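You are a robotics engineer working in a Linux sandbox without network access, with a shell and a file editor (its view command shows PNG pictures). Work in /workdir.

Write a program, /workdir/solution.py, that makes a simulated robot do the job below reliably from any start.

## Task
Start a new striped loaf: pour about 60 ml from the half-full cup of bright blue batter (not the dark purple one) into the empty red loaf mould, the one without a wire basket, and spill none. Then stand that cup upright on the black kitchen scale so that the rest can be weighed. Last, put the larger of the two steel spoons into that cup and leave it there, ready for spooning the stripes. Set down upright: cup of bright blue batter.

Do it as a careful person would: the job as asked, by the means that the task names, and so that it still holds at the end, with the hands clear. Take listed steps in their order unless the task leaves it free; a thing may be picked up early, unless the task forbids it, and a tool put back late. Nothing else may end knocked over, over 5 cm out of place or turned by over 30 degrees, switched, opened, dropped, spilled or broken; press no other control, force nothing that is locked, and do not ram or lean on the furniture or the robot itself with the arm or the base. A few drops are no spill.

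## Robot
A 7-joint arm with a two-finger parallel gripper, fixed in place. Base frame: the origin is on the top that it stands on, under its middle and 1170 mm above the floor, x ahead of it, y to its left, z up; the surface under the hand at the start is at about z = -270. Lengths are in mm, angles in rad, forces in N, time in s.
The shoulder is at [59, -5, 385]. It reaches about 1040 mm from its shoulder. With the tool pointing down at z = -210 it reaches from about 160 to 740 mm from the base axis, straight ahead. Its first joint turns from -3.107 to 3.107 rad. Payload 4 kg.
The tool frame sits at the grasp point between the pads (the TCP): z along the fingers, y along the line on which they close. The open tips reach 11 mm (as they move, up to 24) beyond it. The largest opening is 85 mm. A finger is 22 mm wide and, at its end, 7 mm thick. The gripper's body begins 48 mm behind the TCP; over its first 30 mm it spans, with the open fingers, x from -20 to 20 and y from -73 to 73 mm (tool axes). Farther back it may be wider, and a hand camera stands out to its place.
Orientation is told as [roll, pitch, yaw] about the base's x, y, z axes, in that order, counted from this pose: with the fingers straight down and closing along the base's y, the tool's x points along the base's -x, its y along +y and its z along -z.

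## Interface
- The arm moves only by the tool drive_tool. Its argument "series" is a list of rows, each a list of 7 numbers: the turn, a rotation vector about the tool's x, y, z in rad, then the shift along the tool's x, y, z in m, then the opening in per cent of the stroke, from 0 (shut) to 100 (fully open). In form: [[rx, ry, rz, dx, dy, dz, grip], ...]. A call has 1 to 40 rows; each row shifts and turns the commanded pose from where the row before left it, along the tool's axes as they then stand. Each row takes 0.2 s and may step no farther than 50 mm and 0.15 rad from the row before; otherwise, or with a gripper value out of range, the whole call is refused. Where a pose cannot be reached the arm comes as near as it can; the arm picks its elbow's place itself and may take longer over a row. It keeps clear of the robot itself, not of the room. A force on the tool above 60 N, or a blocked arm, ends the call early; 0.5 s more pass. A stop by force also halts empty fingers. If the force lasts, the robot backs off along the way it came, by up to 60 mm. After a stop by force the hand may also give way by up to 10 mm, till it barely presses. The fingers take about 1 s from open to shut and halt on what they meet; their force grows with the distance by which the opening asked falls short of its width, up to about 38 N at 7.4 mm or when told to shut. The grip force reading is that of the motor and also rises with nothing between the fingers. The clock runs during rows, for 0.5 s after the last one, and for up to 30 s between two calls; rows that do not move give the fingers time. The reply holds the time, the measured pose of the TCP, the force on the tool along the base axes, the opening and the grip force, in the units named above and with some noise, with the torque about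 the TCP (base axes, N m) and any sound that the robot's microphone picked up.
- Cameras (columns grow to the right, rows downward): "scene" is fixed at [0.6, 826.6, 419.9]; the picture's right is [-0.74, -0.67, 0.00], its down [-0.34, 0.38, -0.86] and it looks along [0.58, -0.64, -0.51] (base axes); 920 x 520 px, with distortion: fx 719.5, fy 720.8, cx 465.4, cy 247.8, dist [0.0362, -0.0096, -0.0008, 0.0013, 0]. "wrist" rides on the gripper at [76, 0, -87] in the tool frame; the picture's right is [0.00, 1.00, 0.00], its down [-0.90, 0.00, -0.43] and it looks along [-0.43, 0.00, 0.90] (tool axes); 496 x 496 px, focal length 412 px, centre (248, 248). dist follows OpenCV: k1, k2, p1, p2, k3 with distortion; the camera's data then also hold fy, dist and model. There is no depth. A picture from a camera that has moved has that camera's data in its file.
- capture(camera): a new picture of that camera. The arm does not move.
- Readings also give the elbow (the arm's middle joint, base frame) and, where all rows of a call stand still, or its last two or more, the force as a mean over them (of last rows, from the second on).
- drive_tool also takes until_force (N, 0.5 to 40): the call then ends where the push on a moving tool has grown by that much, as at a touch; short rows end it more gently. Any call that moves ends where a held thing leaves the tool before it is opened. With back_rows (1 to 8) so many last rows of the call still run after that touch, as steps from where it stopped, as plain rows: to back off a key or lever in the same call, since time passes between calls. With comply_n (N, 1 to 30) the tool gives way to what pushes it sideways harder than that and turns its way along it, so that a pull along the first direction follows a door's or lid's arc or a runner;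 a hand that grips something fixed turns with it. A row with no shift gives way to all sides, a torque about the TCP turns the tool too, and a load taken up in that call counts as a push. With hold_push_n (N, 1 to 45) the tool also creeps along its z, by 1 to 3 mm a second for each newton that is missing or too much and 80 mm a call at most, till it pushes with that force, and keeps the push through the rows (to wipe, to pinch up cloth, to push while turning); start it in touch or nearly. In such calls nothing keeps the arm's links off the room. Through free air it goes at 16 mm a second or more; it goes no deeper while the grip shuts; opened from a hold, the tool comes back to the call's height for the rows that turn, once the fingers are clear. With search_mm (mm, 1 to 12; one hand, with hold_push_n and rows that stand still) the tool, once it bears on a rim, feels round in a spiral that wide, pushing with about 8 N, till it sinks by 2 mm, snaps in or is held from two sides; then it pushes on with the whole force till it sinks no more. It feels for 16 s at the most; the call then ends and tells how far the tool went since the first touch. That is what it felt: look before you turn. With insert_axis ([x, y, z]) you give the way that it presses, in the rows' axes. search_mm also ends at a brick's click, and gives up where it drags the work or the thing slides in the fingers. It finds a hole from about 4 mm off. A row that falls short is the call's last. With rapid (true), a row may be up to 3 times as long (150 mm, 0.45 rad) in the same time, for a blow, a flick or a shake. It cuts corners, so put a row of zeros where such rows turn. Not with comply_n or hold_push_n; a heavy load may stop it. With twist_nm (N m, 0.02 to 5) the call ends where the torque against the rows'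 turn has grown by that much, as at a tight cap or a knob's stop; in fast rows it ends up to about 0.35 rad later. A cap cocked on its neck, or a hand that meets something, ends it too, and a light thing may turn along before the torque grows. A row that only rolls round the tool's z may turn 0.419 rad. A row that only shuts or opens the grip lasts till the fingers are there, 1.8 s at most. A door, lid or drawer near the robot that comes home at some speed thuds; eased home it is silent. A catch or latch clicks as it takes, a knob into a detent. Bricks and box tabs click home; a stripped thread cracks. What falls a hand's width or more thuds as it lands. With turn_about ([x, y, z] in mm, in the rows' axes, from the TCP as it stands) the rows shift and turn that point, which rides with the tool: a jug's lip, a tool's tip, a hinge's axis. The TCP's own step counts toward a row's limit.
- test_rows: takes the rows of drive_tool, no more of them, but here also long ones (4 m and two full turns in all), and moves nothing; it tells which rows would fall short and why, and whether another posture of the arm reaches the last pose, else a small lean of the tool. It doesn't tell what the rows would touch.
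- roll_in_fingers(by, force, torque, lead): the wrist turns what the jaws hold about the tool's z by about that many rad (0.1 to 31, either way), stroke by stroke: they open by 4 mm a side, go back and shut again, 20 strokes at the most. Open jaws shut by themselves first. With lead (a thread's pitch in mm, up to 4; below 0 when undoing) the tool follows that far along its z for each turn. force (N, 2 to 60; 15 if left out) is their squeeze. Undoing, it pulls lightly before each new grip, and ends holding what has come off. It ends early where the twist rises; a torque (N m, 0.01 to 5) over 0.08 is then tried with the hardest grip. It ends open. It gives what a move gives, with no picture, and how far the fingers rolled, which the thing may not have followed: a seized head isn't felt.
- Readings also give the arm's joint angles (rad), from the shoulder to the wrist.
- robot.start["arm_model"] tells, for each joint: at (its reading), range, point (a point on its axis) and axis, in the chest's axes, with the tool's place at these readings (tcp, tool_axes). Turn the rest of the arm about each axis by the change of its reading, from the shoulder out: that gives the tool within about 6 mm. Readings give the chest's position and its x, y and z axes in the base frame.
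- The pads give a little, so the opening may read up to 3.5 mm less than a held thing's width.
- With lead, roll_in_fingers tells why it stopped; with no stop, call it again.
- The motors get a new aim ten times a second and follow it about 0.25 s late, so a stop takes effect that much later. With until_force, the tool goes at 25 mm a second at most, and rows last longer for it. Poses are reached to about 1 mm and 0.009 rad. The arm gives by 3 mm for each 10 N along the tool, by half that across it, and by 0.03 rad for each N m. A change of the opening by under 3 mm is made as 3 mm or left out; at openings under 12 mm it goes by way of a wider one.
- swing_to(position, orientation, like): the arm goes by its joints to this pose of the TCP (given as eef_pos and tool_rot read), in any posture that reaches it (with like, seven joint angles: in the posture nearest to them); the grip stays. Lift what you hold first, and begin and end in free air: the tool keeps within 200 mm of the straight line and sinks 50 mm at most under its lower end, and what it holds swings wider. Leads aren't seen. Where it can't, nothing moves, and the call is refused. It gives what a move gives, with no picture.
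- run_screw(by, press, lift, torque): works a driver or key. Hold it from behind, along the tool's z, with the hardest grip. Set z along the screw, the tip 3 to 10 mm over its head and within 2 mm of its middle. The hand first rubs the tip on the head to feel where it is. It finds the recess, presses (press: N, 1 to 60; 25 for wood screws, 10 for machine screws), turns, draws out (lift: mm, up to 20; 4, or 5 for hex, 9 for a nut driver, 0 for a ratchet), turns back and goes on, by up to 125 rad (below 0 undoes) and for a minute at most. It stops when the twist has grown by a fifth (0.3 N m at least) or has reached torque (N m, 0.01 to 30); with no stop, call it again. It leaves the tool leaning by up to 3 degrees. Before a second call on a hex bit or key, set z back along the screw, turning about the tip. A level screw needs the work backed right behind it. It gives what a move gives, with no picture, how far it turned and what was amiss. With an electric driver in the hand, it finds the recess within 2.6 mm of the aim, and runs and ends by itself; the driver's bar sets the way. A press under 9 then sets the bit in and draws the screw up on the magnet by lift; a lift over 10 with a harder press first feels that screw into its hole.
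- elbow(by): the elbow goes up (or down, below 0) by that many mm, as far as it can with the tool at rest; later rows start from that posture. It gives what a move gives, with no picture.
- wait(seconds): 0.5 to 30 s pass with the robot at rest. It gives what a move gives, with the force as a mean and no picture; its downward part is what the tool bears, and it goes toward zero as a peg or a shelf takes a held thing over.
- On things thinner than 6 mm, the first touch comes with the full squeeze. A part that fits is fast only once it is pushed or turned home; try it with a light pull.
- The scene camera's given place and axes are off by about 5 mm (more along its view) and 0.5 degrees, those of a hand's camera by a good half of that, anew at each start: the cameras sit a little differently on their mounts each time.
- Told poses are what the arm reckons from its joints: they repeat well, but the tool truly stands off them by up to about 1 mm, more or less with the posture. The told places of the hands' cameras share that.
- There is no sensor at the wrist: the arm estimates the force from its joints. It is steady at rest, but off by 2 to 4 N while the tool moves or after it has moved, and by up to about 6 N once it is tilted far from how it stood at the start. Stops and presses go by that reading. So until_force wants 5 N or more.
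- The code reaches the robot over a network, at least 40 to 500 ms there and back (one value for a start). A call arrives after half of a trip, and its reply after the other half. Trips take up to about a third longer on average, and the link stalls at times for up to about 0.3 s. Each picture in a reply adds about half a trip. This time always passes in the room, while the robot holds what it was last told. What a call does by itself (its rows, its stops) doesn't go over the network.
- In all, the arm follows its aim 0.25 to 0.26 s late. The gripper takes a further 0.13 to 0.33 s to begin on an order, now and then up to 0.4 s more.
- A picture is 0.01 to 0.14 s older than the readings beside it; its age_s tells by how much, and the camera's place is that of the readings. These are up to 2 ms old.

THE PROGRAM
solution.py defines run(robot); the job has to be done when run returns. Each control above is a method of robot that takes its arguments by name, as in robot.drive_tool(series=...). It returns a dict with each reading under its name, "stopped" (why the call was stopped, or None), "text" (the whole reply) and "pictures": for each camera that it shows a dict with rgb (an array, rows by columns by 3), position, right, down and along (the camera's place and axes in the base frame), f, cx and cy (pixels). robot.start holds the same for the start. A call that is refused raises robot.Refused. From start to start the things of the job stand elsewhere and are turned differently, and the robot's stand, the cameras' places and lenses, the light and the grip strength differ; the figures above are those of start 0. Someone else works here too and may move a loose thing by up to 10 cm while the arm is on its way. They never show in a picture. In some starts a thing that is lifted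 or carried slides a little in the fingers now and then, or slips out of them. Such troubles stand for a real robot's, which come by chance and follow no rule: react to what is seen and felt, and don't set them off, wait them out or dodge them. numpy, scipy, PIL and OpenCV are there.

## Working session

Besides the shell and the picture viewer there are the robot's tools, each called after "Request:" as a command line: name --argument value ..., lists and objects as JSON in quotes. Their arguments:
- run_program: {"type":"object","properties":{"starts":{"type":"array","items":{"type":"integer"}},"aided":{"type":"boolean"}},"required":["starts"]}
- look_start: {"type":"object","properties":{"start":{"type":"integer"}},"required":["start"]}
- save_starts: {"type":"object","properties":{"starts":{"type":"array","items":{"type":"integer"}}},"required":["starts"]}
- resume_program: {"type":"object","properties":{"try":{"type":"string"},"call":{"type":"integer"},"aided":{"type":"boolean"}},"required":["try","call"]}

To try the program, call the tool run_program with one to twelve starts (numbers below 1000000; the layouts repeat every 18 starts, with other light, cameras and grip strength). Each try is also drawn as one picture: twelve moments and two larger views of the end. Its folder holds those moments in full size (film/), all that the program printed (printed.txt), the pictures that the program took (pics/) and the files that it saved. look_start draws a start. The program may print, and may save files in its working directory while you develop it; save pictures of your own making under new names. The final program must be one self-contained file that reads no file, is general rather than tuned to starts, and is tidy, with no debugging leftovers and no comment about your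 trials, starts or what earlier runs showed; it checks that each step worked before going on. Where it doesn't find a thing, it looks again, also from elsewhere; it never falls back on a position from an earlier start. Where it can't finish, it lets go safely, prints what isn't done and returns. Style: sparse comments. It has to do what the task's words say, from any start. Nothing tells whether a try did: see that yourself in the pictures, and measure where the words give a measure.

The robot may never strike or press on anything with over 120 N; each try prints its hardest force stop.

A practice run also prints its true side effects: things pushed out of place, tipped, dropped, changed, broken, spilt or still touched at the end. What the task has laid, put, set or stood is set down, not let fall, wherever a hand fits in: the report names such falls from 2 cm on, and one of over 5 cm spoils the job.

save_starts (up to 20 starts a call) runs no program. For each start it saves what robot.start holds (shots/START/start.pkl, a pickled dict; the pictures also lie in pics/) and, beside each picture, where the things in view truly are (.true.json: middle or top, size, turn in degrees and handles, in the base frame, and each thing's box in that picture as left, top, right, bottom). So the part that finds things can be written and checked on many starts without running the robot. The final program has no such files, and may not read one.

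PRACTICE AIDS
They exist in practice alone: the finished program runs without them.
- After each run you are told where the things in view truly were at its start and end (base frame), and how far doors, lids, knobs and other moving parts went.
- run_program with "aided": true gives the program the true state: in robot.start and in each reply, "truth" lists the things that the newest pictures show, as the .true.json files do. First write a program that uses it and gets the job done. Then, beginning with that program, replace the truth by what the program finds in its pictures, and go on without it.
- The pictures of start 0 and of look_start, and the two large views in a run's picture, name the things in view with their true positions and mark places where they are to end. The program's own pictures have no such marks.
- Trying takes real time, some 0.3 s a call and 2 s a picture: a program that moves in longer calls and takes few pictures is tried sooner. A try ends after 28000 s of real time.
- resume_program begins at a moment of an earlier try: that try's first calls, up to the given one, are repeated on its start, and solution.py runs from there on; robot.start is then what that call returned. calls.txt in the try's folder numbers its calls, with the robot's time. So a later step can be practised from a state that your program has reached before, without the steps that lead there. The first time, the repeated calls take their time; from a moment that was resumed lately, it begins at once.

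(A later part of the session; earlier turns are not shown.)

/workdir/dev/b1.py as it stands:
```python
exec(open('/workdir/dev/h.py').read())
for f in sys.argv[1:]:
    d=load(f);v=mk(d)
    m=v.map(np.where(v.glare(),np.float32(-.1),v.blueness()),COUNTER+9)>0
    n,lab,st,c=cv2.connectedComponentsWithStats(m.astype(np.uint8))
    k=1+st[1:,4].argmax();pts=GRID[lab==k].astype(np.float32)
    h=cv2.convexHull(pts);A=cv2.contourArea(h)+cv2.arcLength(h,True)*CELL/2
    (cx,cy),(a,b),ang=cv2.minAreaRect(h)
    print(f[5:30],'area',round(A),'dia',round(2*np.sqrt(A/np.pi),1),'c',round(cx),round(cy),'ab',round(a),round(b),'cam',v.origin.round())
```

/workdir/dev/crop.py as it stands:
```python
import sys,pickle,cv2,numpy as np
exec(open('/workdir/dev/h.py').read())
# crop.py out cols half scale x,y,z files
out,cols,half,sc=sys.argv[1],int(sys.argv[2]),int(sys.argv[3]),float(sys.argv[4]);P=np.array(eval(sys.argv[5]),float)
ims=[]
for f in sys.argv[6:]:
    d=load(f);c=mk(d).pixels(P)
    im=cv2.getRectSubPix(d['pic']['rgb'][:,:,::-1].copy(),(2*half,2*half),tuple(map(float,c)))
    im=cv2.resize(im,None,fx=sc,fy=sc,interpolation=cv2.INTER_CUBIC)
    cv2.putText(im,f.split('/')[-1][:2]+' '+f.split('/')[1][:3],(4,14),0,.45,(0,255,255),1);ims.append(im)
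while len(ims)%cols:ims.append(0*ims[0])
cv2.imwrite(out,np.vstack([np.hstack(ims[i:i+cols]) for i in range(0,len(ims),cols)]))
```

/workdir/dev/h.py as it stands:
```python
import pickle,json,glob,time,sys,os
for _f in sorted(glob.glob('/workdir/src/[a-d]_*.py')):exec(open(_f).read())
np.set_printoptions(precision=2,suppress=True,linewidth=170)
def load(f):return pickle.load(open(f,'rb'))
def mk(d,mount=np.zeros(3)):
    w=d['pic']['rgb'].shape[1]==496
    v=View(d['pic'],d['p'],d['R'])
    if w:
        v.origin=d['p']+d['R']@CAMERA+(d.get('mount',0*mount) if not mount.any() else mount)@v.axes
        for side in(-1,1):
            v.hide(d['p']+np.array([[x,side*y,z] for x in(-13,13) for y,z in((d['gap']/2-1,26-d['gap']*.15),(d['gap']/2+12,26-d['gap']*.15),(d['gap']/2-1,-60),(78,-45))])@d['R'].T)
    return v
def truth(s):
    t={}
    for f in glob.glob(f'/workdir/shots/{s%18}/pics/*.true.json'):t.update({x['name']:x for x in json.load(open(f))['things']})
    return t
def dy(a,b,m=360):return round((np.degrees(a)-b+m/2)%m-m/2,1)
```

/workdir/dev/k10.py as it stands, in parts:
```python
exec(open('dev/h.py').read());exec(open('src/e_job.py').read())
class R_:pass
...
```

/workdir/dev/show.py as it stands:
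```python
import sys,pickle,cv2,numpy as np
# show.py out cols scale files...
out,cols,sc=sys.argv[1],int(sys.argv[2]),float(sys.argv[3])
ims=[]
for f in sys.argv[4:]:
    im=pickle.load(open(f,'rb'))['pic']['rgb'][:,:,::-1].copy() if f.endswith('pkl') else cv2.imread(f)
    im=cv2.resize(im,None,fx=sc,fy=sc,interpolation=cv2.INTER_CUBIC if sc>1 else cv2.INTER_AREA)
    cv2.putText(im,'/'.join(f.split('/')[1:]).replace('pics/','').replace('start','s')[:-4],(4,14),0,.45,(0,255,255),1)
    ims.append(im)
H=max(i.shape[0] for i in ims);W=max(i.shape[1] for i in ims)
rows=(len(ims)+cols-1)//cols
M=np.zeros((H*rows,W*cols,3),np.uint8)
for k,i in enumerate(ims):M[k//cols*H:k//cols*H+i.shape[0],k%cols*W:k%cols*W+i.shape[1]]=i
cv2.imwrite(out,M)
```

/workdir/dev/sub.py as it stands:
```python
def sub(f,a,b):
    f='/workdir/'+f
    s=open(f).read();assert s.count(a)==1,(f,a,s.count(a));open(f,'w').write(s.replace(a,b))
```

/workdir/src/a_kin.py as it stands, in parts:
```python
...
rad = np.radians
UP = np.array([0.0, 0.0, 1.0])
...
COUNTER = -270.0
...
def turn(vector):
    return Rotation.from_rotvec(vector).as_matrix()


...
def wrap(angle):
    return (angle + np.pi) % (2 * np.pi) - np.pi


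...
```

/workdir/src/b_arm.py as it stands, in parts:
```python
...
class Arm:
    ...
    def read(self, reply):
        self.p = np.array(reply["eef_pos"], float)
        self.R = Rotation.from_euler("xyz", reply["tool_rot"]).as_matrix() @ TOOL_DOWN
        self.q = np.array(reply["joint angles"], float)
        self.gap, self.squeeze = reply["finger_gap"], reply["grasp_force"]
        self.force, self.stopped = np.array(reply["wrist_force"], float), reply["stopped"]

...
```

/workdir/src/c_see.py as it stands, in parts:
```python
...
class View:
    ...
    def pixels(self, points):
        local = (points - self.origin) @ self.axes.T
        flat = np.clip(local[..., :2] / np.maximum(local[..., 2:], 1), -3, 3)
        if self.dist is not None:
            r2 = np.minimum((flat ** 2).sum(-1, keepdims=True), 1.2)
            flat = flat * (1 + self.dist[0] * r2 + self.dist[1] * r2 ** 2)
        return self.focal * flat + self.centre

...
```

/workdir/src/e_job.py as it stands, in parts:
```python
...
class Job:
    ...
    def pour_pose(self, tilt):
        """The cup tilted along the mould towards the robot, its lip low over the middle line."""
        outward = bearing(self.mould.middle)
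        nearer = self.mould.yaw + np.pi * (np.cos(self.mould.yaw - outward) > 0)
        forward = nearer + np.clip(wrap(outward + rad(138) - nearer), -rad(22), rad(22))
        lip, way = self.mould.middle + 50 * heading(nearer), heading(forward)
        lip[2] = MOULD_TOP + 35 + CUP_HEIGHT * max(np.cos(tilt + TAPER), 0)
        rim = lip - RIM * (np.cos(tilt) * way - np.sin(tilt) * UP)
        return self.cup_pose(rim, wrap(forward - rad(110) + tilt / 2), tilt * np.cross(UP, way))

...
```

Request:
run_program --starts '[3,5,8,10,11,12,13,15,16,17]' --aided true

```text
start 3: the program ran to its end; ended at 130 s after 66 calls; force stops 0; side effects: none; picture: runs/020_start3/film.png
truly, at the start (base frame, mm): cup of blue batter middle [500.0, 370.0, -220.0], turned 180.0 degrees; empty loaf mould middle [719.0, 382.0, -222.0], turned -13.0 degrees; kitchen scale pan top [420.0, 182.0, -251.0], turned 180.0 degrees; spoon middle [631.0, 547.0, -261.0], turned 20.0 degrees; lid middle [390.0, 20.0, -161.0], turned 170.0 degrees; alcohol spray trigger middle [454.0, -150.0, -90.0], turned to -0.0 degrees (shut 0.0, open 20.0); bottle of patchouli oil middle [390.0, 20.0, -213.0], turned 170.0 degrees; teaspoon middle [485.0, 79.0, -263.0], turned -99.0 degrees; kitchen scale middle [420.0, 200.0, -260.0], turned 180.0 degrees; alcohol spray middle [428.0, -135.0, -158.0], turned 150.0 degrees; rainbow soap loaf middle [750.0, 134.0, -218.0]; wire basket middle [752.0, 135.0, -213.0], turned -169.0 degrees; loaf mould middle [750.0, 135.0, -217.0], turned -169.0 degrees; kitchen scale tare button middle [365.0, 286.0, -251.0], slid to -0.0 (shut 0.0, open 2.0); cup of yellow batter middle [570.0, -125.0, -220.0], turned -175.0 degrees; cup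 of orange batter middle [675.0, -100.0, -220.0], turned 170.0 degrees
truly, at the end (base frame, mm): cup of blue batter middle [420.0, 183.0, -201.0], turned 139.0 degrees; empty loaf mould middle [719.0, 382.0, -222.0], turned -13.0 degrees; spoon middle [631.0, 547.0, -261.0], turned 20.0 degrees; kitchen scale tare button middle [365.0, 286.0, -251.0], slid to -0.0 (shut 0.0, open 2.0); kitchen scale middle [420.0, 200.0, -260.0], turned 180.0 degrees; wire basket middle [752.0, 135.0, -213.0], turned -169.0 degrees; rainbow soap loaf middle [750.0, 134.0, -218.0]; loaf mould middle [750.0, 135.0, -217.0], turned -169.0 degrees; swirl stick middle [275.0, 220.0, -267.0], turned -89.0 degrees; teaspoon middle [485.0, 79.0, -263.0], turned -100.0 degrees
truly, parts that move: alcohol spray trigger turns from 0 (shut) to 20 (open) degrees: -0 at the start, -0 to -0 on the way, -0 at the end; kitchen scale tare button slides from 0 (shut) to 2 (open) mm: -0 at the start, -0 to -0 on the way, -0 at the end; microwave door turns from 0 (shut) to 100 (open) degrees: 0 at the start, 0 to 0 on the way, 0 at the end; microwave turntable turns from 0 (shut) to 90 (open) degrees: 0 at the start, 0 to 0 on the way, 0 at the end
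V0 212.6

start 5: the program ran to its end; ended at 141 s after 67 calls; force stops 0; side effects: none; picture: runs/020_start5/film.png
truly, at the start (base frame, mm): cup of blue batter middle [427.0, 384.0, -220.0], turned -62.0 degrees; empty loaf mould middle [750.0, 370.0, -222.0], turned 180.0 degrees; kitchen scale pan top [420.0, 182.0, -251.0], turned 180.0 degrees; spoon middle [680.0, 528.0, -261.0], turned -177.0 degrees; lid middle [390.0, 20.0, -161.0], turned 170.0 degrees; alcohol spray trigger middle [454.0, -150.0, -90.0], turned to -0.0 degrees (shut 0.0, open 20.0); bottle of patchouli oil middle [390.0, 20.0, -213.0], turned 170.0 degrees; kitchen scale middle [420.0, 200.0, -260.0], turned 180.0 degrees; teaspoon middle [485.0, 79.0, -263.0], turned -99.0 degrees; kitchen scale tare button middle [365.0, 286.0, -251.0], slid to -0.0 (shut 0.0, open 2.0); alcohol spray middle [428.0, -135.0, -158.0], turned 150.0 degrees; rainbow soap loaf middle [750.0, 134.0, -218.0]; wire basket middle [752.0, 135.0, -213.0], turned -169.0 degrees; swirl stick middle [275.0, 220.0, -267.0], turned -89.0 degrees; loaf mould middle [750.0, 135.0, -217.0], turned -169.0 degrees
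truly, at the end (base frame, mm): cup of blue batter middle [421.0, 187.0, -201.0], turned -93.0 degrees; empty loaf mould middle [750.0, 370.0, -222.0], turned 180.0 degrees; kitchen scale pan top [420.0, 182.0, -251.0], turned 180.0 degrees; spoon middle [680.0, 528.0, -261.0], turned -177.0 degrees; kitchen scale tare button middle [365.0, 286.0, -251.0], slid to -0.0 (shut 0.0, open 2.0); kitchen scale middle [420.0, 200.0, -260.0], turned 180.0 degrees; wire basket middle [752.0, 135.0, -213.0], turned -169.0 degrees; rainbow soap loaf middle [750.0, 134.0, -218.0]; loaf mould middle [750.0, 135.0, -217.0], turned -169.0 degrees; teaspoon middle [485.0, 79.0, -263.0], turned -99.0 degrees; swirl stick middle [275.0, 220.0, -267.0], turned -89.0 degrees; lid middle [390.0, 20.0, -161.0], turned 170.0 degrees
truly, parts that move: alcohol spray trigger turns from 0 (shut) to 20 (open) degrees: -0 at the start, -0 to -0 on the way, -0 at the end; kitchen scale tare button slides from 0 (shut) to 2 (open) mm: -0 at the start, -0 to -0 on the way, -0 at the end; microwave door turns from 0 (shut) to 100 (open) degrees: 0 at the start, 0 to 0 on the way, 0 at the end
V0 212.6

start 8: the program ran to its end; ended at 155 s after 71 calls; force stops 0; side effects: none; picture: runs/020_start8/film.png
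truly, at the start (base frame, mm): cup of blue batter middle [456.0, 434.0, -220.0], turned -147.0 degrees; empty loaf mould middle [700.0, 420.0, -222.0], turned 180.0 degrees; kitchen scale pan top [370.0, 232.0, -251.0], turned 180.0 degrees; spoon middle [447.0, 564.0, -261.0], turned 169.0 degrees; rainbow soap loaf middle [700.0, 184.0, -218.0]; wire basket middle [702.0, 185.0, -213.0], turned -169.0 degrees; loaf mould middle [700.0, 185.0, -217.0], turned -169.0 degrees; cup of green batter middle [830.0, 60.0, -220.0], turned 180.0 degrees; cup of purple batter middle [730.0, -65.0, -220.0], turned -165.0 degrees; cup of orange batter middle [625.0, -50.0, -220.0], turned 170.0 degrees
truly, at the end (base frame, mm): cup of blue batter middle [371.0, 235.0, -201.0], turned 167.0 degrees; empty loaf mould middle [700.0, 420.0, -222.0], turned 180.0 degrees; spoon middle [447.0, 564.0, -261.0], turned 169.0 degrees; kitchen scale tare button middle [315.0, 336.0, -251.0], slid to -0.0 (shut 0.0, open 2.0); kitchen scale middle [370.0, 250.0, -260.0], turned 180.0 degrees; wire basket middle [702.0, 185.0, -213.0], turned -169.0 degrees; rainbow soap loaf middle [700.0, 184.0, -218.0]; loaf mould middle [700.0, 185.0, -217.0], turned -169.0 degrees; teaspoon middle [435.0, 129.0, -263.0], turned -100.0 degrees; swirl stick middle [225.0, 270.0, -267.0], turned -89.0 degrees; lid middle [340.0, 70.0, -161.0], turned 170.0 degrees
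truly, parts that move: alcohol spray trigger turns from 0 (shut) to 20 (open) degrees: -0 at the start, -0 to -0 on the way, -0 at the end; kitchen scale tare button slides from 0 (shut) to 2 (open) mm: -0 at the start, -0 to -0 on the way, -0 at the end; microwave door turns from 0 (shut) to 100 (open) degrees: 0 at the start, 0 to 0 on the way, 0 at the end
V0 214.4

start 10: the program ran to its end; ended at 143 s after 72 calls; force stops 0; side effects: none; picture: runs/020_start10/film.png
truly, at the start (base frame, mm): cup of blue batter middle [500.0, 370.0, -220.0], turned 180.0 degrees; empty loaf mould middle [733.0, 296.0, -222.0], turned -1.0 degrees; kitchen scale pan top [420.0, 182.0, -251.0], turned 180.0 degrees; spoon middle [592.0, 503.0, -261.0], turned 13.0 degrees; kitchen scale tare button middle [365.0, 286.0, -251.0], slid to -0.0 (shut 0.0, open 2.0); empty mixing cup middle [175.0, 280.0, -220.0], turned 180.0 degrees; swirl stick middle [275.0, 220.0, -267.0], turned -89.0 degrees; kitchen scale middle [420.0, 200.0, -260.0], turned 180.0 degrees; lid middle [390.0, 20.0, -161.0], turned 170.0 degrees; microwave door middle [16.0, 142.0, -129.0], turned to 0.0 degrees (shut 0.0, open 100.0)
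truly, at the end (base frame, mm): cup of blue batter middle [418.0, 189.0, -201.0], turned 142.0 degrees; empty loaf mould middle [733.0, 296.0, -222.0], turned -1.0 degrees; spoon middle [592.0, 503.0, -261.0], turned 13.0 degrees; kitchen scale middle [420.0, 200.0, -260.0], turned 180.0 degrees; kitchen scale tare button middle [365.0, 286.0, -251.0], slid to -0.0 (shut 0.0, open 2.0); wire basket middle [752.0, 135.0, -213.0], turned -169.0 degrees; rainbow soap loaf middle [750.0, 134.0, -218.0]; loaf mould middle [750.0, 135.0, -217.0], turned -169.0 degrees; teaspoon middle [485.0, 79.0, -263.0], turned -99.0 degrees; lid middle [390.0, 20.0, -161.0], turned 170.0 degrees; swirl stick middle [275.0, 220.0, -267.0], turned -89.0 degrees; bottle of patchouli oil middle [390.0, 20.0, -213.0], turned 170.0 degrees; empty mixing cup middle [175.0, 280.0, -220.0], turned 180.0 degrees
truly, parts that move: kitchen scale tare button slides from 0 (shut) to 2 (open) mm: -0 at the start, -0 to -0 on the way, -0 at the end; microwave door turns from 0 (shut) to 100 (open) degrees: 0 at the start, 0 to 0 on the way, 0 at the end; microwave turntable turns from 0 (shut) to 90 (open) degrees: 0 at the start, 0 to 0 on the way, 0 at the end; alcohol spray trigger turns from 0 (shut) to 20 (open) degrees: -0 at the start, -0 to -0 on the way, -0 at the end
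V0 209.8

start 11: the program ran to its end; ended at 155 s after 74 calls; force stops 0; side effects: none; picture: runs/020_start11/film.png
truly, at the start (base frame, mm): cup of blue batter middle [332.0, 374.0, -220.0], turned -10.0 degrees; empty loaf mould middle [630.0, 331.0, -222.0], turned 171.0 degrees; kitchen scale pan top [370.0, 182.0, -251.0], turned 180.0 degrees; spoon middle [387.0, 516.0, -261.0], turned -1.0 degrees; lid middle [340.0, 20.0, -161.0], turned 170.0 degrees; kitchen scale tare button middle [315.0, 286.0, -251.0], slid to -0.0 (shut 0.0, open 2.0); kitchen scale middle [370.0, 200.0, -260.0], turned 180.0 degrees; bottle of patchouli oil middle [340.0, 20.0, -213.0], turned 170.0 degrees; empty mixing cup middle [125.0, 280.0, -220.0], turned 180.0 degrees; swirl stick middle [225.0, 220.0, -267.0], turned -89.0 degrees; microwave door middle [-34.0, 142.0, -129.0], turned to 0.0 degrees (shut 0.0, open 100.0); alcohol spray trigger middle [404.0, -150.0, -90.0], turned to -0.0 degrees (shut 0.0, open 20.0); teaspoon middle [435.0, 80.0, -263.0], turned -99.0 degrees
truly, at the end (base frame, mm): cup of blue batter middle [368.0, 191.0, -201.0], turned -41.0 degrees; empty loaf mould middle [630.0, 331.0, -222.0], turned 171.0 degrees; spoon middle [387.0, 516.0, -261.0], turned -1.0 degrees; kitchen scale tare button middle [315.0, 286.0, -251.0], slid to -0.0 (shut 0.0, open 2.0); kitchen scale middle [370.0, 200.0, -260.0], turned 180.0 degrees; swirl stick middle [225.0, 220.0, -267.0], turned -89.0 degrees; wire basket middle [702.0, 136.0, -213.0], turned -169.0 degrees; rainbow soap loaf middle [700.0, 135.0, -218.0]; loaf mould middle [700.0, 135.0, -217.0], turned -169.0 degrees; lid middle [340.0, 20.0, -161.0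], turned 170.0 degrees; teaspoon middle [435.0, 79.0, -263.0], turned -100.0 degrees; empty mixing cup middle [125.0, 280.0, -220.0], turned 180.0 degrees; bottle of patchouli oil middle [340.0, 20.0, -213.0], turned 170.0 degrees
truly, parts that move: kitchen scale tare button slides from 0 (shut) to 2 (open) mm: -0 at the start, -0 to -0 on the way, -0 at the end; microwave door turns from 0 (shut) to 100 (open) degrees: 0 at the start, 0 to 0 on the way, 0 at the end; alcohol spray trigger turns from 0 (shut) to 20 (open) degrees: -0 at the start, -0 to -0 on the way, -0 at the end; microwave power dial turns from 0 (shut) to 180 (open) degrees: 180 at the start, 180 to 180 on the way, 180 at the end; microwave timer dial turns from 0 (shut) to 300 (open) degrees: 0 at the start, 0 to 0 on the way, 0 at the end; top right drawer unit drawer slides from 0 (shut) to 475 (open) mm: 0 at the start, 0 to 0 on the way, 0 at the end
V0 211.6

start 12: the program ran to its end; ended at 142 s after 67 calls; force stops 0; side effects: none; picture: runs/020_start12/film.png
truly, at the start (base frame, mm): cup of blue batter middle [387.0, 384.0, -220.0], turned -157.0 degrees; empty loaf mould middle [723.0, 378.0, -222.0], turned -17.0 degrees; kitchen scale pan top [420.0, 182.0, -251.0], turned 180.0 degrees; spoon middle [541.0, 535.0, -261.0], turned -2.0 degrees; kitchen scale tare button middle [365.0, 286.0, -251.0], slid to -0.0 (shut 0.0, open 2.0); lid middle [390.0, 20.0, -161.0], turned 170.0 degrees; empty mixing cup middle [175.0, 280.0, -220.0], turned 180.0 degrees; kitchen scale middle [420.0, 200.0, -260.0], turned 180.0 degrees; swirl stick middle [275.0, 220.0, -267.0], turned -89.0 degrees; bottle of patchouli oil middle [390.0, 20.0, -213.0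], turned 170.0 degrees; microwave door middle [16.0, 142.0, -129.0], turned to 0.0 degrees (shut 0.0, open 100.0)
truly, at the end (base frame, mm): cup of blue batter middle [422.0, 189.0, -201.0], turned 166.0 degrees; empty loaf mould middle [723.0, 378.0, -222.0], turned -17.0 degrees; kitchen scale pan top [420.0, 182.0, -251.0], turned 180.0 degrees; spoon middle [541.0, 535.0, -261.0], turned -2.0 degrees; kitchen scale tare button middle [365.0, 286.0, -251.0], slid to -0.0 (shut 0.0, open 2.0); kitchen scale middle [420.0, 200.0, -260.0], turned 180.0 degrees; wire basket middle [752.0, 135.0, -213.0], turned -169.0 degrees; rainbow soap loaf middle [750.0, 134.0, -218.0]; loaf mould middle [750.0, 135.0, -217.0], turned -169.0 degrees; swirl stick middle [275.0, 220.0, -267.0], turned -89.0 degrees
truly, parts that move: kitchen scale tare button slides from 0 (shut) to 2 (open) mm: -0 at the start, -0 to -0 on the way, -0 at the end; microwave door turns from 0 (shut) to 100 (open) degrees: 0 at the start, 0 to 0 on the way, 0 at the end; microwave power dial turns from 0 (shut) to 180 (open) degrees: 180 at the start, 180 to 180 on the way, 180 at the end; microwave timer dial turns from 0 (shut) to 300 (open) degrees: 0 at the start, 0 to 0 on the way, 0 at the end; alcohol spray trigger turns from 0 (shut) to 20 (open) degrees: -0 at the start, -0 to -0 on the way, -0 at the end
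V0 211.6

start 13: the program ran to its end; ended at 161 s after 79 calls; force stops 0; side effects: none; picture: runs/020_start13/film.png
truly, at the start (base frame, mm): cup of blue batter middle [452.0, 382.0, -220.0], turned 77.0 degrees; empty loaf mould middle [747.0, 318.0, -222.0], turned -8.0 degrees; kitchen scale pan top [420.0, 182.0, -251.0], turned 180.0 degrees; spoon middle [497.0, 532.0, -261.0], turned -138.0 degrees; lid middle [390.0, 20.0, -161.0], turned 170.0 degrees; alcohol spray trigger middle [454.0, -150.0, -90.0], turned to -0.0 degrees (shut 0.0, open 20.0); bottle of patchouli oil middle [390.0, 20.0, -213.0], turned 170.0 degrees; kitchen roll middle [280.0, -150.0, -155.0], turned 180.0 degrees; alcohol spray middle [428.0, -135.0, -158.0], turned 150.0 degrees; microwave plug middle [355.0, -241.0, -100.0], turned 180.0 degrees; teaspoon middle [485.0, 79.0, -263.0], turned -99.0 degrees; kitchen scale middle [420.0, 200.0, -260.0], turned 180.0 degrees; kitchen scale tare button middle [365.0, 286.0, -251.0], slid to -0.0 (shut 0.0, open 2.0); swirl stick middle [275.0, 220.0, -267.0], turned -89.0 degrees; microwave door middle [16.0, 142.0, -129.0], turned to 0.0 degrees (shut 0.0, open 100.0); cup of yellow batter middle [570.0, -125.0, -220.0], turned -175.0 degrees
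truly, at the end (base frame, mm): cup of blue batter middle [420.0, 187.0, -201.0], turned 25.0 degrees; empty loaf mould middle [747.0, 318.0, -222.0], turned -8.0 degrees; spoon middle [497.0, 532.0, -261.0], turned -138.0 degrees; kitchen scale middle [420.0, 200.0, -260.0], turned 180.0 degrees; kitchen scale tare button middle [365.0, 286.0, -251.0], slid to -0.0 (shut 0.0, open 2.0); wire basket middle [752.0, 135.0, -213.0], turned -169.0 degrees; rainbow soap loaf middle [750.0, 134.0, -218.0]; loaf mould middle [750.0, 135.0, -217.0], turned -169.0 degrees; teaspoon middle [485.0, 79.0, -263.0], turned -100.0 degrees; lid middle [390.0, 20.0, -161.0], turned 170.0 degrees; swirl stick middle [275.0, 220.0, -267.0], turned -89.0 degrees; bottle of patchouli oil middle [390.0, 20.0, -213.0], turned 170.0 degrees
truly, parts that move: alcohol spray trigger turns from 0 (shut) to 20 (open) degrees: -0 at the start, -0 to -0 on the way, -0 at the end; kitchen scale tare button slides from 0 (shut) to 2 (open) mm: -0 at the start, -0 to -0 on the way, -0 at the end; microwave door turns from 0 (shut) to 100 (open) degrees: 0 at the start, 0 to 0 on the way, 0 at the end
V0 212.6

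start 15: the program ran to its end; ended at 151 s after 68 calls; force stops 0; side effects: none; picture: runs/020_start15/film.png
truly, at the start (base frame, mm): cup of blue batter middle [500.0, 370.0, -220.0], turned 180.0 degrees; empty loaf mould middle [717.0, 359.0, -222.0], turned 178.0 degrees; kitchen scale pan top [420.0, 182.0, -251.0], turned 180.0 degrees; spoon middle [530.0, 564.0, -261.0], turned -23.0 degrees; lid middle [390.0, 20.0, -161.0], turned 170.0 degrees; kitchen scale tare button middle [365.0, 286.0, -251.0], slid to -0.0 (shut 0.0, open 2.0); kitchen scale middle [420.0, 200.0, -260.0], turned 180.0 degrees; bottle of patchouli oil middle [390.0, 20.0, -213.0], turned 170.0 degrees; swirl stick middle [275.0, 220.0, -267.0], turned -89.0 degrees; empty mixing cup middle [175.0, 280.0, -220.0], turned 180.0 degrees; teaspoon middle [485.0, 80.0, -263.0], turned -99.0 degrees; alcohol spray trigger middle [454.0, -150.0, -90.0], turned to -0.0 degrees (shut 0.0, open 20.0)
truly, at the end (base frame, mm): cup of blue batter middle [420.0, 185.0, -201.0], turned 140.0 degrees; empty loaf mould middle [717.0, 359.0, -222.0], turned 178.0 degrees; kitchen scale pan top [420.0, 182.0, -251.0], turned 180.0 degrees; spoon middle [530.0, 564.0, -261.0], turned -23.0 degrees; kitchen scale tare button middle [365.0, 286.0, -251.0], slid to -0.0 (shut 0.0, open 2.0); kitchen scale middle [420.0, 200.0, -260.0], turned 180.0 degrees; wire basket middle [752.0, 136.0, -213.0], turned -169.0 degrees; rainbow soap loaf middle [750.0, 135.0, -218.0]; loaf mould middle [750.0, 135.0, -217.0], turned -169.0 degrees; swirl stick middle [275.0, 220.0, -267.0], turned -89.0 degrees; teaspoon middle [485.0, 79.0, -263.0], turned -99.0 degrees;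 lid middle [390.0, 20.0, -161.0], turned 170.0 degrees; bottle of patchouli oil middle [390.0, 20.0, -213.0], turned 170.0 degrees; empty mixing cup middle [175.0, 280.0, -220.0], turned 180.0 degrees
truly, parts that move: kitchen scale tare button slides from 0 (shut) to 2 (open) mm: -0 at the start, -0 to -0 on the way, -0 at the end; alcohol spray trigger turns from 0 (shut) to 20 (open) degrees: -0 at the start, -0 to -0 on the way, -0 at the end; microwave door turns from 0 (shut) to 100 (open) degrees: 0 at the start, 0 to 0 on the way, 0 at the end; microwave turntable turns from 0 (shut) to 90 (open) degrees: 0 at the start, 0 to 0 on the way, 0 at the end
V0 211.6

start 16: the program ran to its end; ended at 144 s after 71 calls; force stops 0; side effects: none; picture: runs/020_start16/film.png
truly, at the start (base frame, mm): cup of blue batter middle [325.0, 376.0, -220.0], turned -165.0 degrees; empty loaf mould middle [684.0, 347.0, -222.0], turned 14.0 degrees; kitchen scale pan top [370.0, 182.0, -251.0], turned 180.0 degrees; spoon middle [663.0, 512.0, -261.0], turned -161.0 degrees; cup of green batter middle [830.0, 10.0, -220.0], turned 180.0 degrees; rainbow soap loaf middle [700.0, 134.0, -218.0]; wire basket middle [702.0, 135.0, -213.0], turned -169.0 degrees; loaf mould middle [700.0, 135.0, -217.0], turned -169.0 degrees; cup of purple batter middle [730.0, -115.0, -220.0], turned -165.0 degrees; cup of orange batter middle [625.0, -100.0, -220.0], turned 170.0 degrees; cup of red batter middle [935.0, -120.0, -220.0], turned -150.0 degrees; infrared thermometer middle [1067.0, -8.0, -196.0], turned -105.0 degrees; trigger of the thermometer middle [1066.0, -10.0, -185.0], slid to -0.0 (shut 0.0, open 5.0); cup of yellow batter middle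 [520.0, -125.0, -220.0], turned -175.0 degrees; alcohol spray trigger middle [404.0, -150.0, -90.0], turned to -0.0 degrees (shut 0.0, open 20.0)
truly, at the end (base frame, mm): cup of blue batter middle [372.0, 185.0, -201.0], turned 163.0 degrees; empty loaf mould middle [684.0, 347.0, -222.0], turned 14.0 degrees; spoon middle [663.0, 512.0, -261.0], turned -161.0 degrees; kitchen scale middle [370.0, 200.0, -260.0], turned 180.0 degrees; wire basket middle [702.0, 135.0, -213.0], turned -169.0 degrees; rainbow soap loaf middle [700.0, 134.0, -218.0]; kitchen scale tare button middle [315.0, 286.0, -251.0], slid to -0.0 (shut 0.0, open 2.0); loaf mould middle [700.0, 135.0, -217.0], turned -169.0 degrees; teaspoon middle [435.0, 79.0, -263.0], turned -100.0 degrees; lid middle [340.0, 20.0, -161.0], turned 170.0 degrees; swirl stick middle [225.0, 220.0, -267.0], turned -89.0 degrees; bottle of patchouli oil middle [340.0, 20.0, -213.0], turned 170.0 degrees
truly, parts that move: trigger of the thermometer slides from 0 (shut) to 5 (open) mm: -0 at the start, -0 to -0 on the way, -0 at the end; alcohol spray trigger turns from 0 (shut) to 20 (open) degrees: -0 at the start, -0 to -0 on the way, -0 at the end; kitchen scale tare button slides from 0 (shut) to 2 (open) mm: -0 at the start, -0 to -0 on the way, -0 at the end; microwave door turns from 0 (shut) to 100 (open) degrees: 0 at the start, 0 to 0 on the way, 0 at the end; microwave turntable turns from 0 (shut) to 90 (open) degrees: 0 at the start, 0 to 0 on the way, 0 at the end
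V0 212.6

start 17: the program ran to its end; ended at 157 s after 74 calls; force stops 0; side effects: none; picture: runs/020_start17/film.png
truly, at the start (base frame, mm): cup of blue batter middle [450.0, 370.0, -220.0], turned 180.0 degrees; empty loaf mould middle [684.0, 357.0, -222.0], turned -179.0 degrees; kitchen scale pan top [370.0, 182.0, -251.0], turned 180.0 degrees; spoon middle [589.0, 466.0, -261.0], turned -11.0 degrees; lid middle [340.0, 20.0, -161.0], turned 170.0 degrees; alcohol spray trigger middle [404.0, -150.0, -90.0], turned to -0.0 degrees (shut 0.0, open 20.0); bottle of patchouli oil middle [340.0, 20.0, -213.0], turned 170.0 degrees; kitchen scale middle [370.0, 200.0, -260.0], turned 180.0 degrees; teaspoon middle [435.0, 79.0, -263.0], turned -99.0 degrees; kitchen scale tare button middle [315.0, 286.0, -251.0], slid to -0.0 (shut 0.0, open 2.0); alcohol spray middle [378.0, -135.0, -158.0], turned 150.0 degrees; kitchen roll middle [230.0, -150.0, -155.0], turned 180.0 degrees; swirl stick middle [225.0, 220.0, -267.0], turned -89.0 degrees; microwave plug middle [305.0, -241.0, -100.0], turned 180.0 degrees; empty mixing cup middle [125.0, 280.0, -220.0], turned 180.0 degrees
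truly, at the end (base frame, mm): cup of blue batter middle [368.0, 188.0, -201.0], turned 136.0 degrees; empty loaf mould middle [684.0, 357.0, -222.0], turned -179.0 degrees; spoon middle [589.0, 466.0, -261.0], turned -11.0 degrees; kitchen scale tare button middle [315.0, 286.0, -251.0], slid to -0.0 (shut 0.0, open 2.0); kitchen scale middle [370.0, 200.0, -260.0], turned 180.0 degrees; wire basket middle [702.0, 135.0, -213.0], turned -169.0 degrees; rainbow soap loaf middle [700.0, 134.0, -218.0]; loaf mould middle [700.0, 135.0, -217.0], turned -169.0 degrees; teaspoon middle [435.0, 79.0, -263.0], turned -99.0 degrees; swirl stick middle [225.0, 220.0, -267.0], turned -89.0 degrees; lid middle [340.0, 20.0, -161.0], turned 170.0 degrees; bottle of patchouli oil middle [340.0, 20.0, -213.0], turned 170.0 degrees
truly, parts that move: alcohol spray trigger turns from 0 (shut) to 20 (open) degrees: -0 at the start, -0 to -0 on the way, -0 at the end; kitchen scale tare button slides from 0 (shut) to 2 (open) mm: -0 at the start, -0 to -0 on the way, -0 at the end; microwave door turns from 0 (shut) to 100 (open) degrees: 0 at the start, 0 to 0 on the way, 0 at the end
V0 209.8
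```

```bash
cd /workdir
A="";B="";C="";D=""; for s in 3 5 8 10 11 12 13 15 16 17; do L=($(ls runs/020_start$s/*run_w.pkl)); A="$A ${L[0]}"; B="$B ${L[1]}"; C="$C ${L[-1]}"; D="$D $(ls runs/020_start$s/*_pour_w.pkl)"; done; python3 dev/b1.py $C | cut -c1-70; python3 dev/show.py /tmp/m.png 10 0.39 $A $B $C $D
```

```text
020_start3/18_run_w.pkl area 3766 dia 69.2 c 682 397 ab 75 64 cam [570
020_start5/18_run_w.pkl area 3814 dia 69.7 c 709 366 ab 77 64 cam [597
020_start8/18_run_w.pkl area 4971 dia 79.6 c 656 424 ab 76 76 cam [549
020_start10/19_run_w.pkl area 9312 dia 108.9 c 754 96 ab 280 40 cam [5
020_start11/20_run_w.pkl area 4427 dia 75.1 c 593 345 ab 80 62 cam [48
020_start12/18_run_w.pkl area 4918 dia 79.1 c 689 394 ab 68 94 cam [58
020_start13/18_run_w.pkl area 4750 dia 77.8 c 708 325 ab 88 67 cam [59
020_start15/18_run_w.pkl area 3998 dia 71.3 c 674 360 ab 79 61 cam [56
020_start16/18_run_w.pkl area 5179 dia 81.2 c 651 340 ab 88 70 cam [54
020_start17/18_run_w.pkl area 4819 dia 78.3 c 640 359 ab 82 71 cam [53
```

View /tmp/m.png

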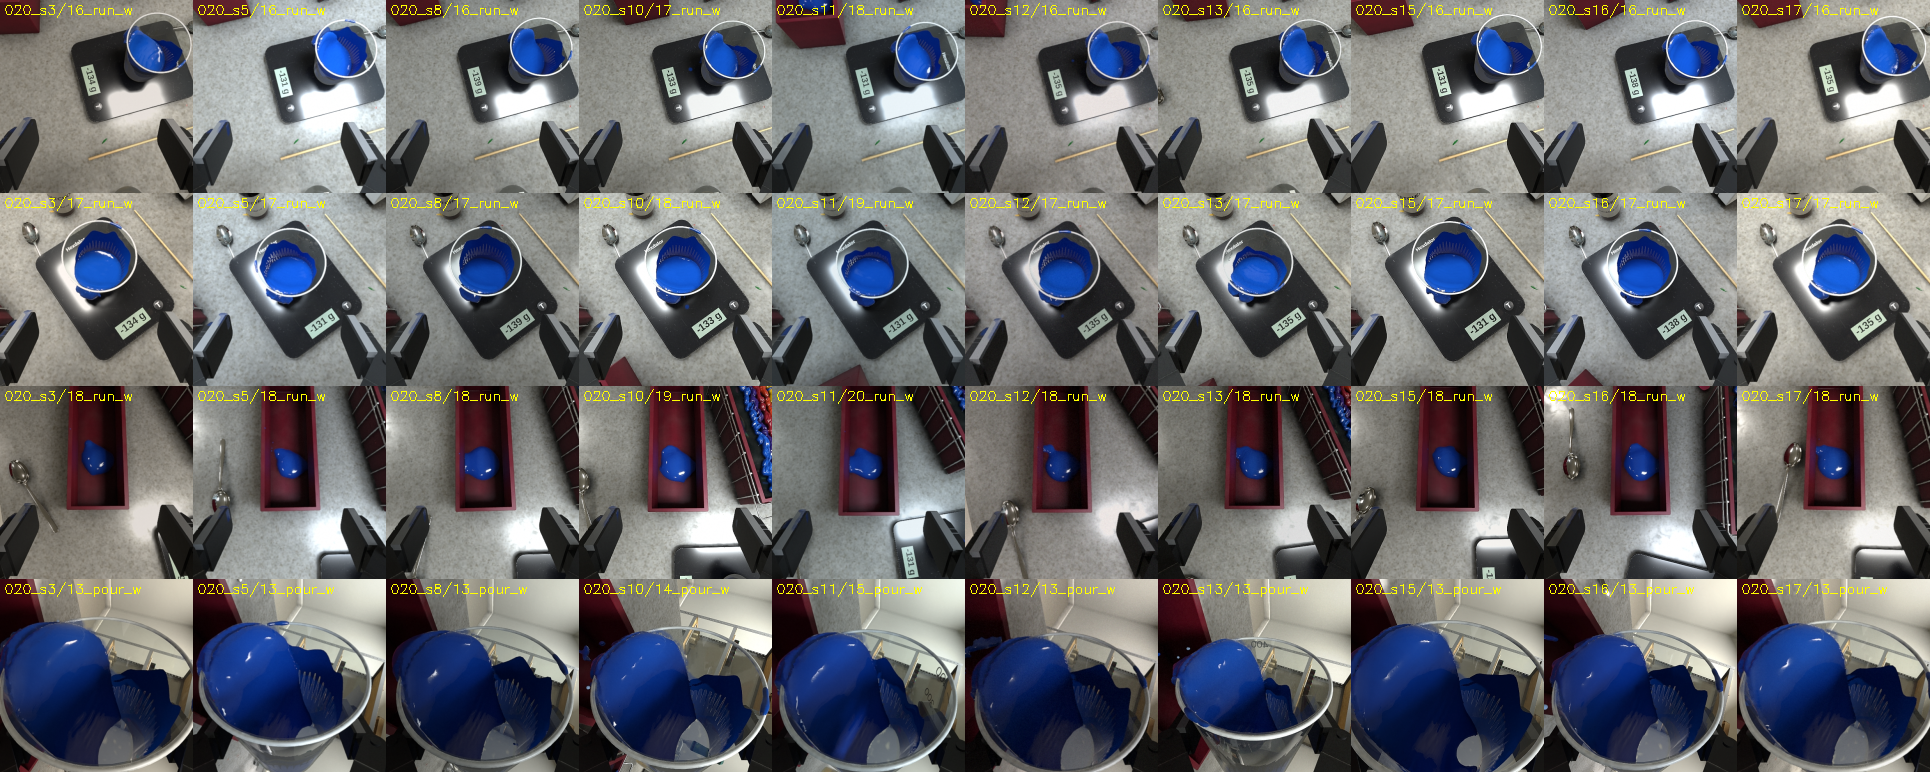

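```bash
cd /workdir && python3 dev/crop.py /tmp/m.png 5 90 2.1 "(445,195,-200)" runs/020_start{3,5,12,13,15}/17_run_w.pkl; cp /tmp/m.png /tmp/a.png; python3 dev/crop.py /tmp/m.png 5 90 2.1 "(700,370,-260)" runs/020_start{3,5,12,13,15}/18_run_w.pkl; python3 -c "
import cv2,numpy as np
cv2.imwrite('/tmp/m.png',np.vstack([cv2.imread('/tmp/a.png'),cv2.imread('/tmp/m.png')]))"
```

```text
(no output)
```

View /tmp/m.png

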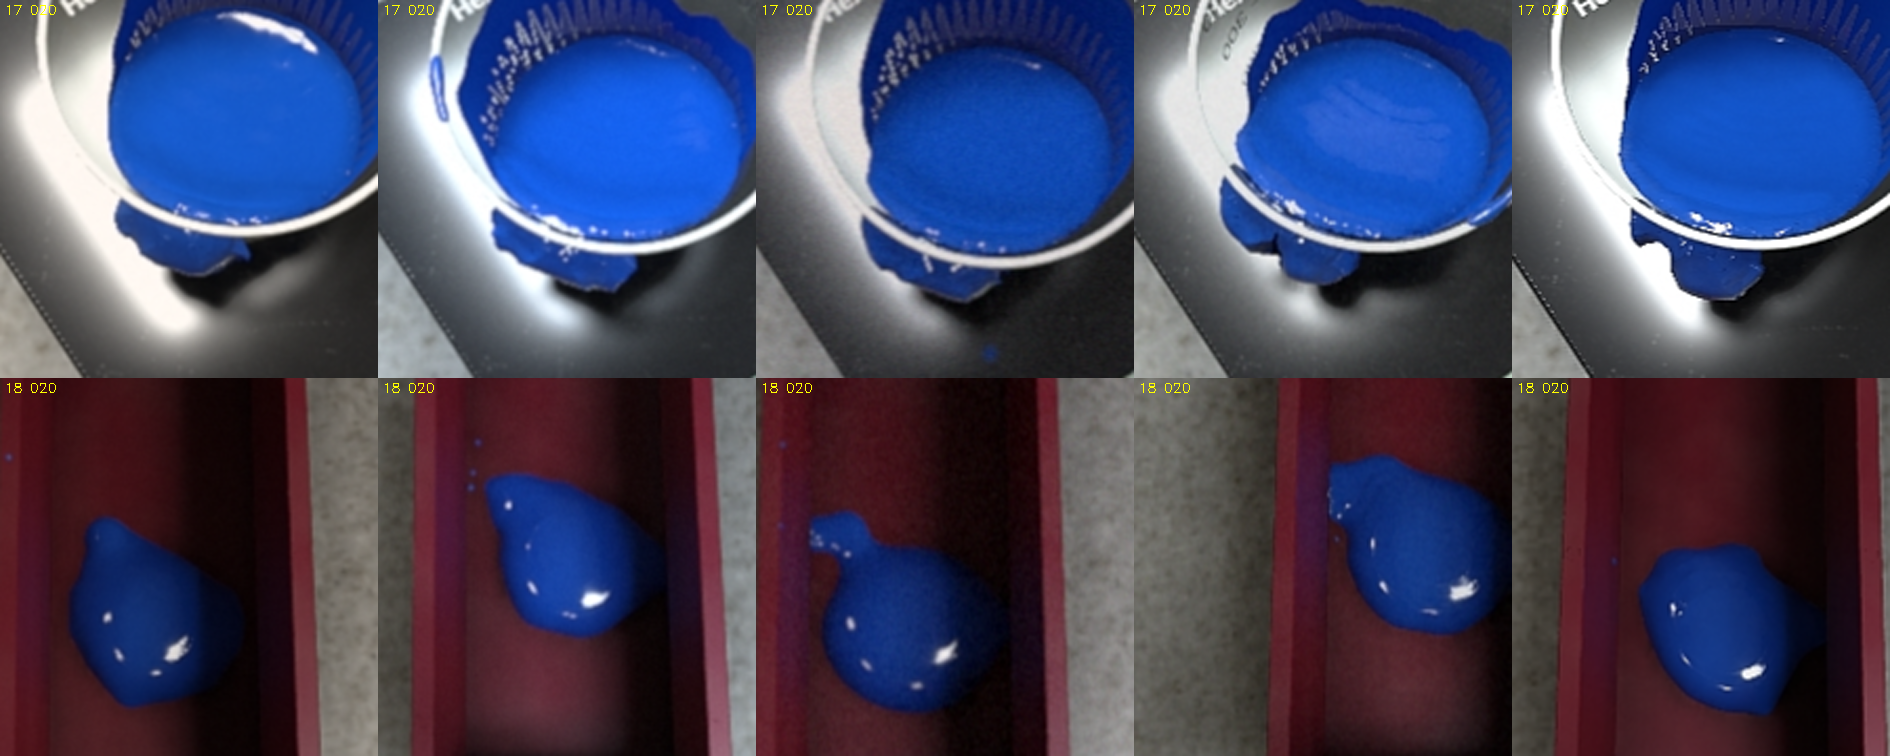

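```bash
cd /workdir
python3 - <<'E'
exec(open('dev/sub.py').read())
sub('src/e_job.py','''        forward = nearer + np.clip(wrap(outward + rad(138) - nearer), -rad(22), rad(22))
''','''        forward = nearer + np.clip(wrap(outward + rad(138) - nearer), -rad(22), rad(22)) + tilt / 2 - rad(46)
''')
sub('src/e_job.py','wrap(forward - rad(110) + tilt / 2)','wrap(forward - rad(64))')
E
cat > dev/s1.py <<'E'
exec(open('/workdir/dev/h.py').read())
ims=[]
for f in ['018_start0/06*','019_start2/19*','019_start14/19*','019_start1/19*','019_start4/19*','018_start0/07*']:
    s=int(f.split('start')[1].split('/')[0]);t=truth(s)['spoon'];v=mk(load(glob.glob('runs/'+f+'.pkl')[0]))
    u,w=np.meshgrid(np.arange(-105,105,.125),np.arange(-24,24,.125))
    z=np.interp(u,[-95,-50,25,35,95],[2,6,17,17,13])
    P=np.array([*t['centre'][:2],COUNTER])+np.stack([u,-w,z],-1)@turn(rad(t['yaw'])*UP).T
    im=cv2.remap(v.rgb,v.pixels(P).astype(np.float32),None,cv2.INTER_CUBIC)[...,::-1].clip(0,255).astype(np.uint8).copy()
    im[32::80,40::80]=(0,0,255);im[33::80,40::80]=(0,0,255);im[32::80,41::80]=(0,0,255);im[33::80,41::80]=(0,0,255)
    ims.append(im[::,::])
cv2.imwrite('/tmp/m.png',cv2.resize(np.vstack(ims),None,fx=.7,fy=.7,interpolation=cv2.INTER_AREA))
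E
python3 dev/s1.py
```

```text
(no output)
```

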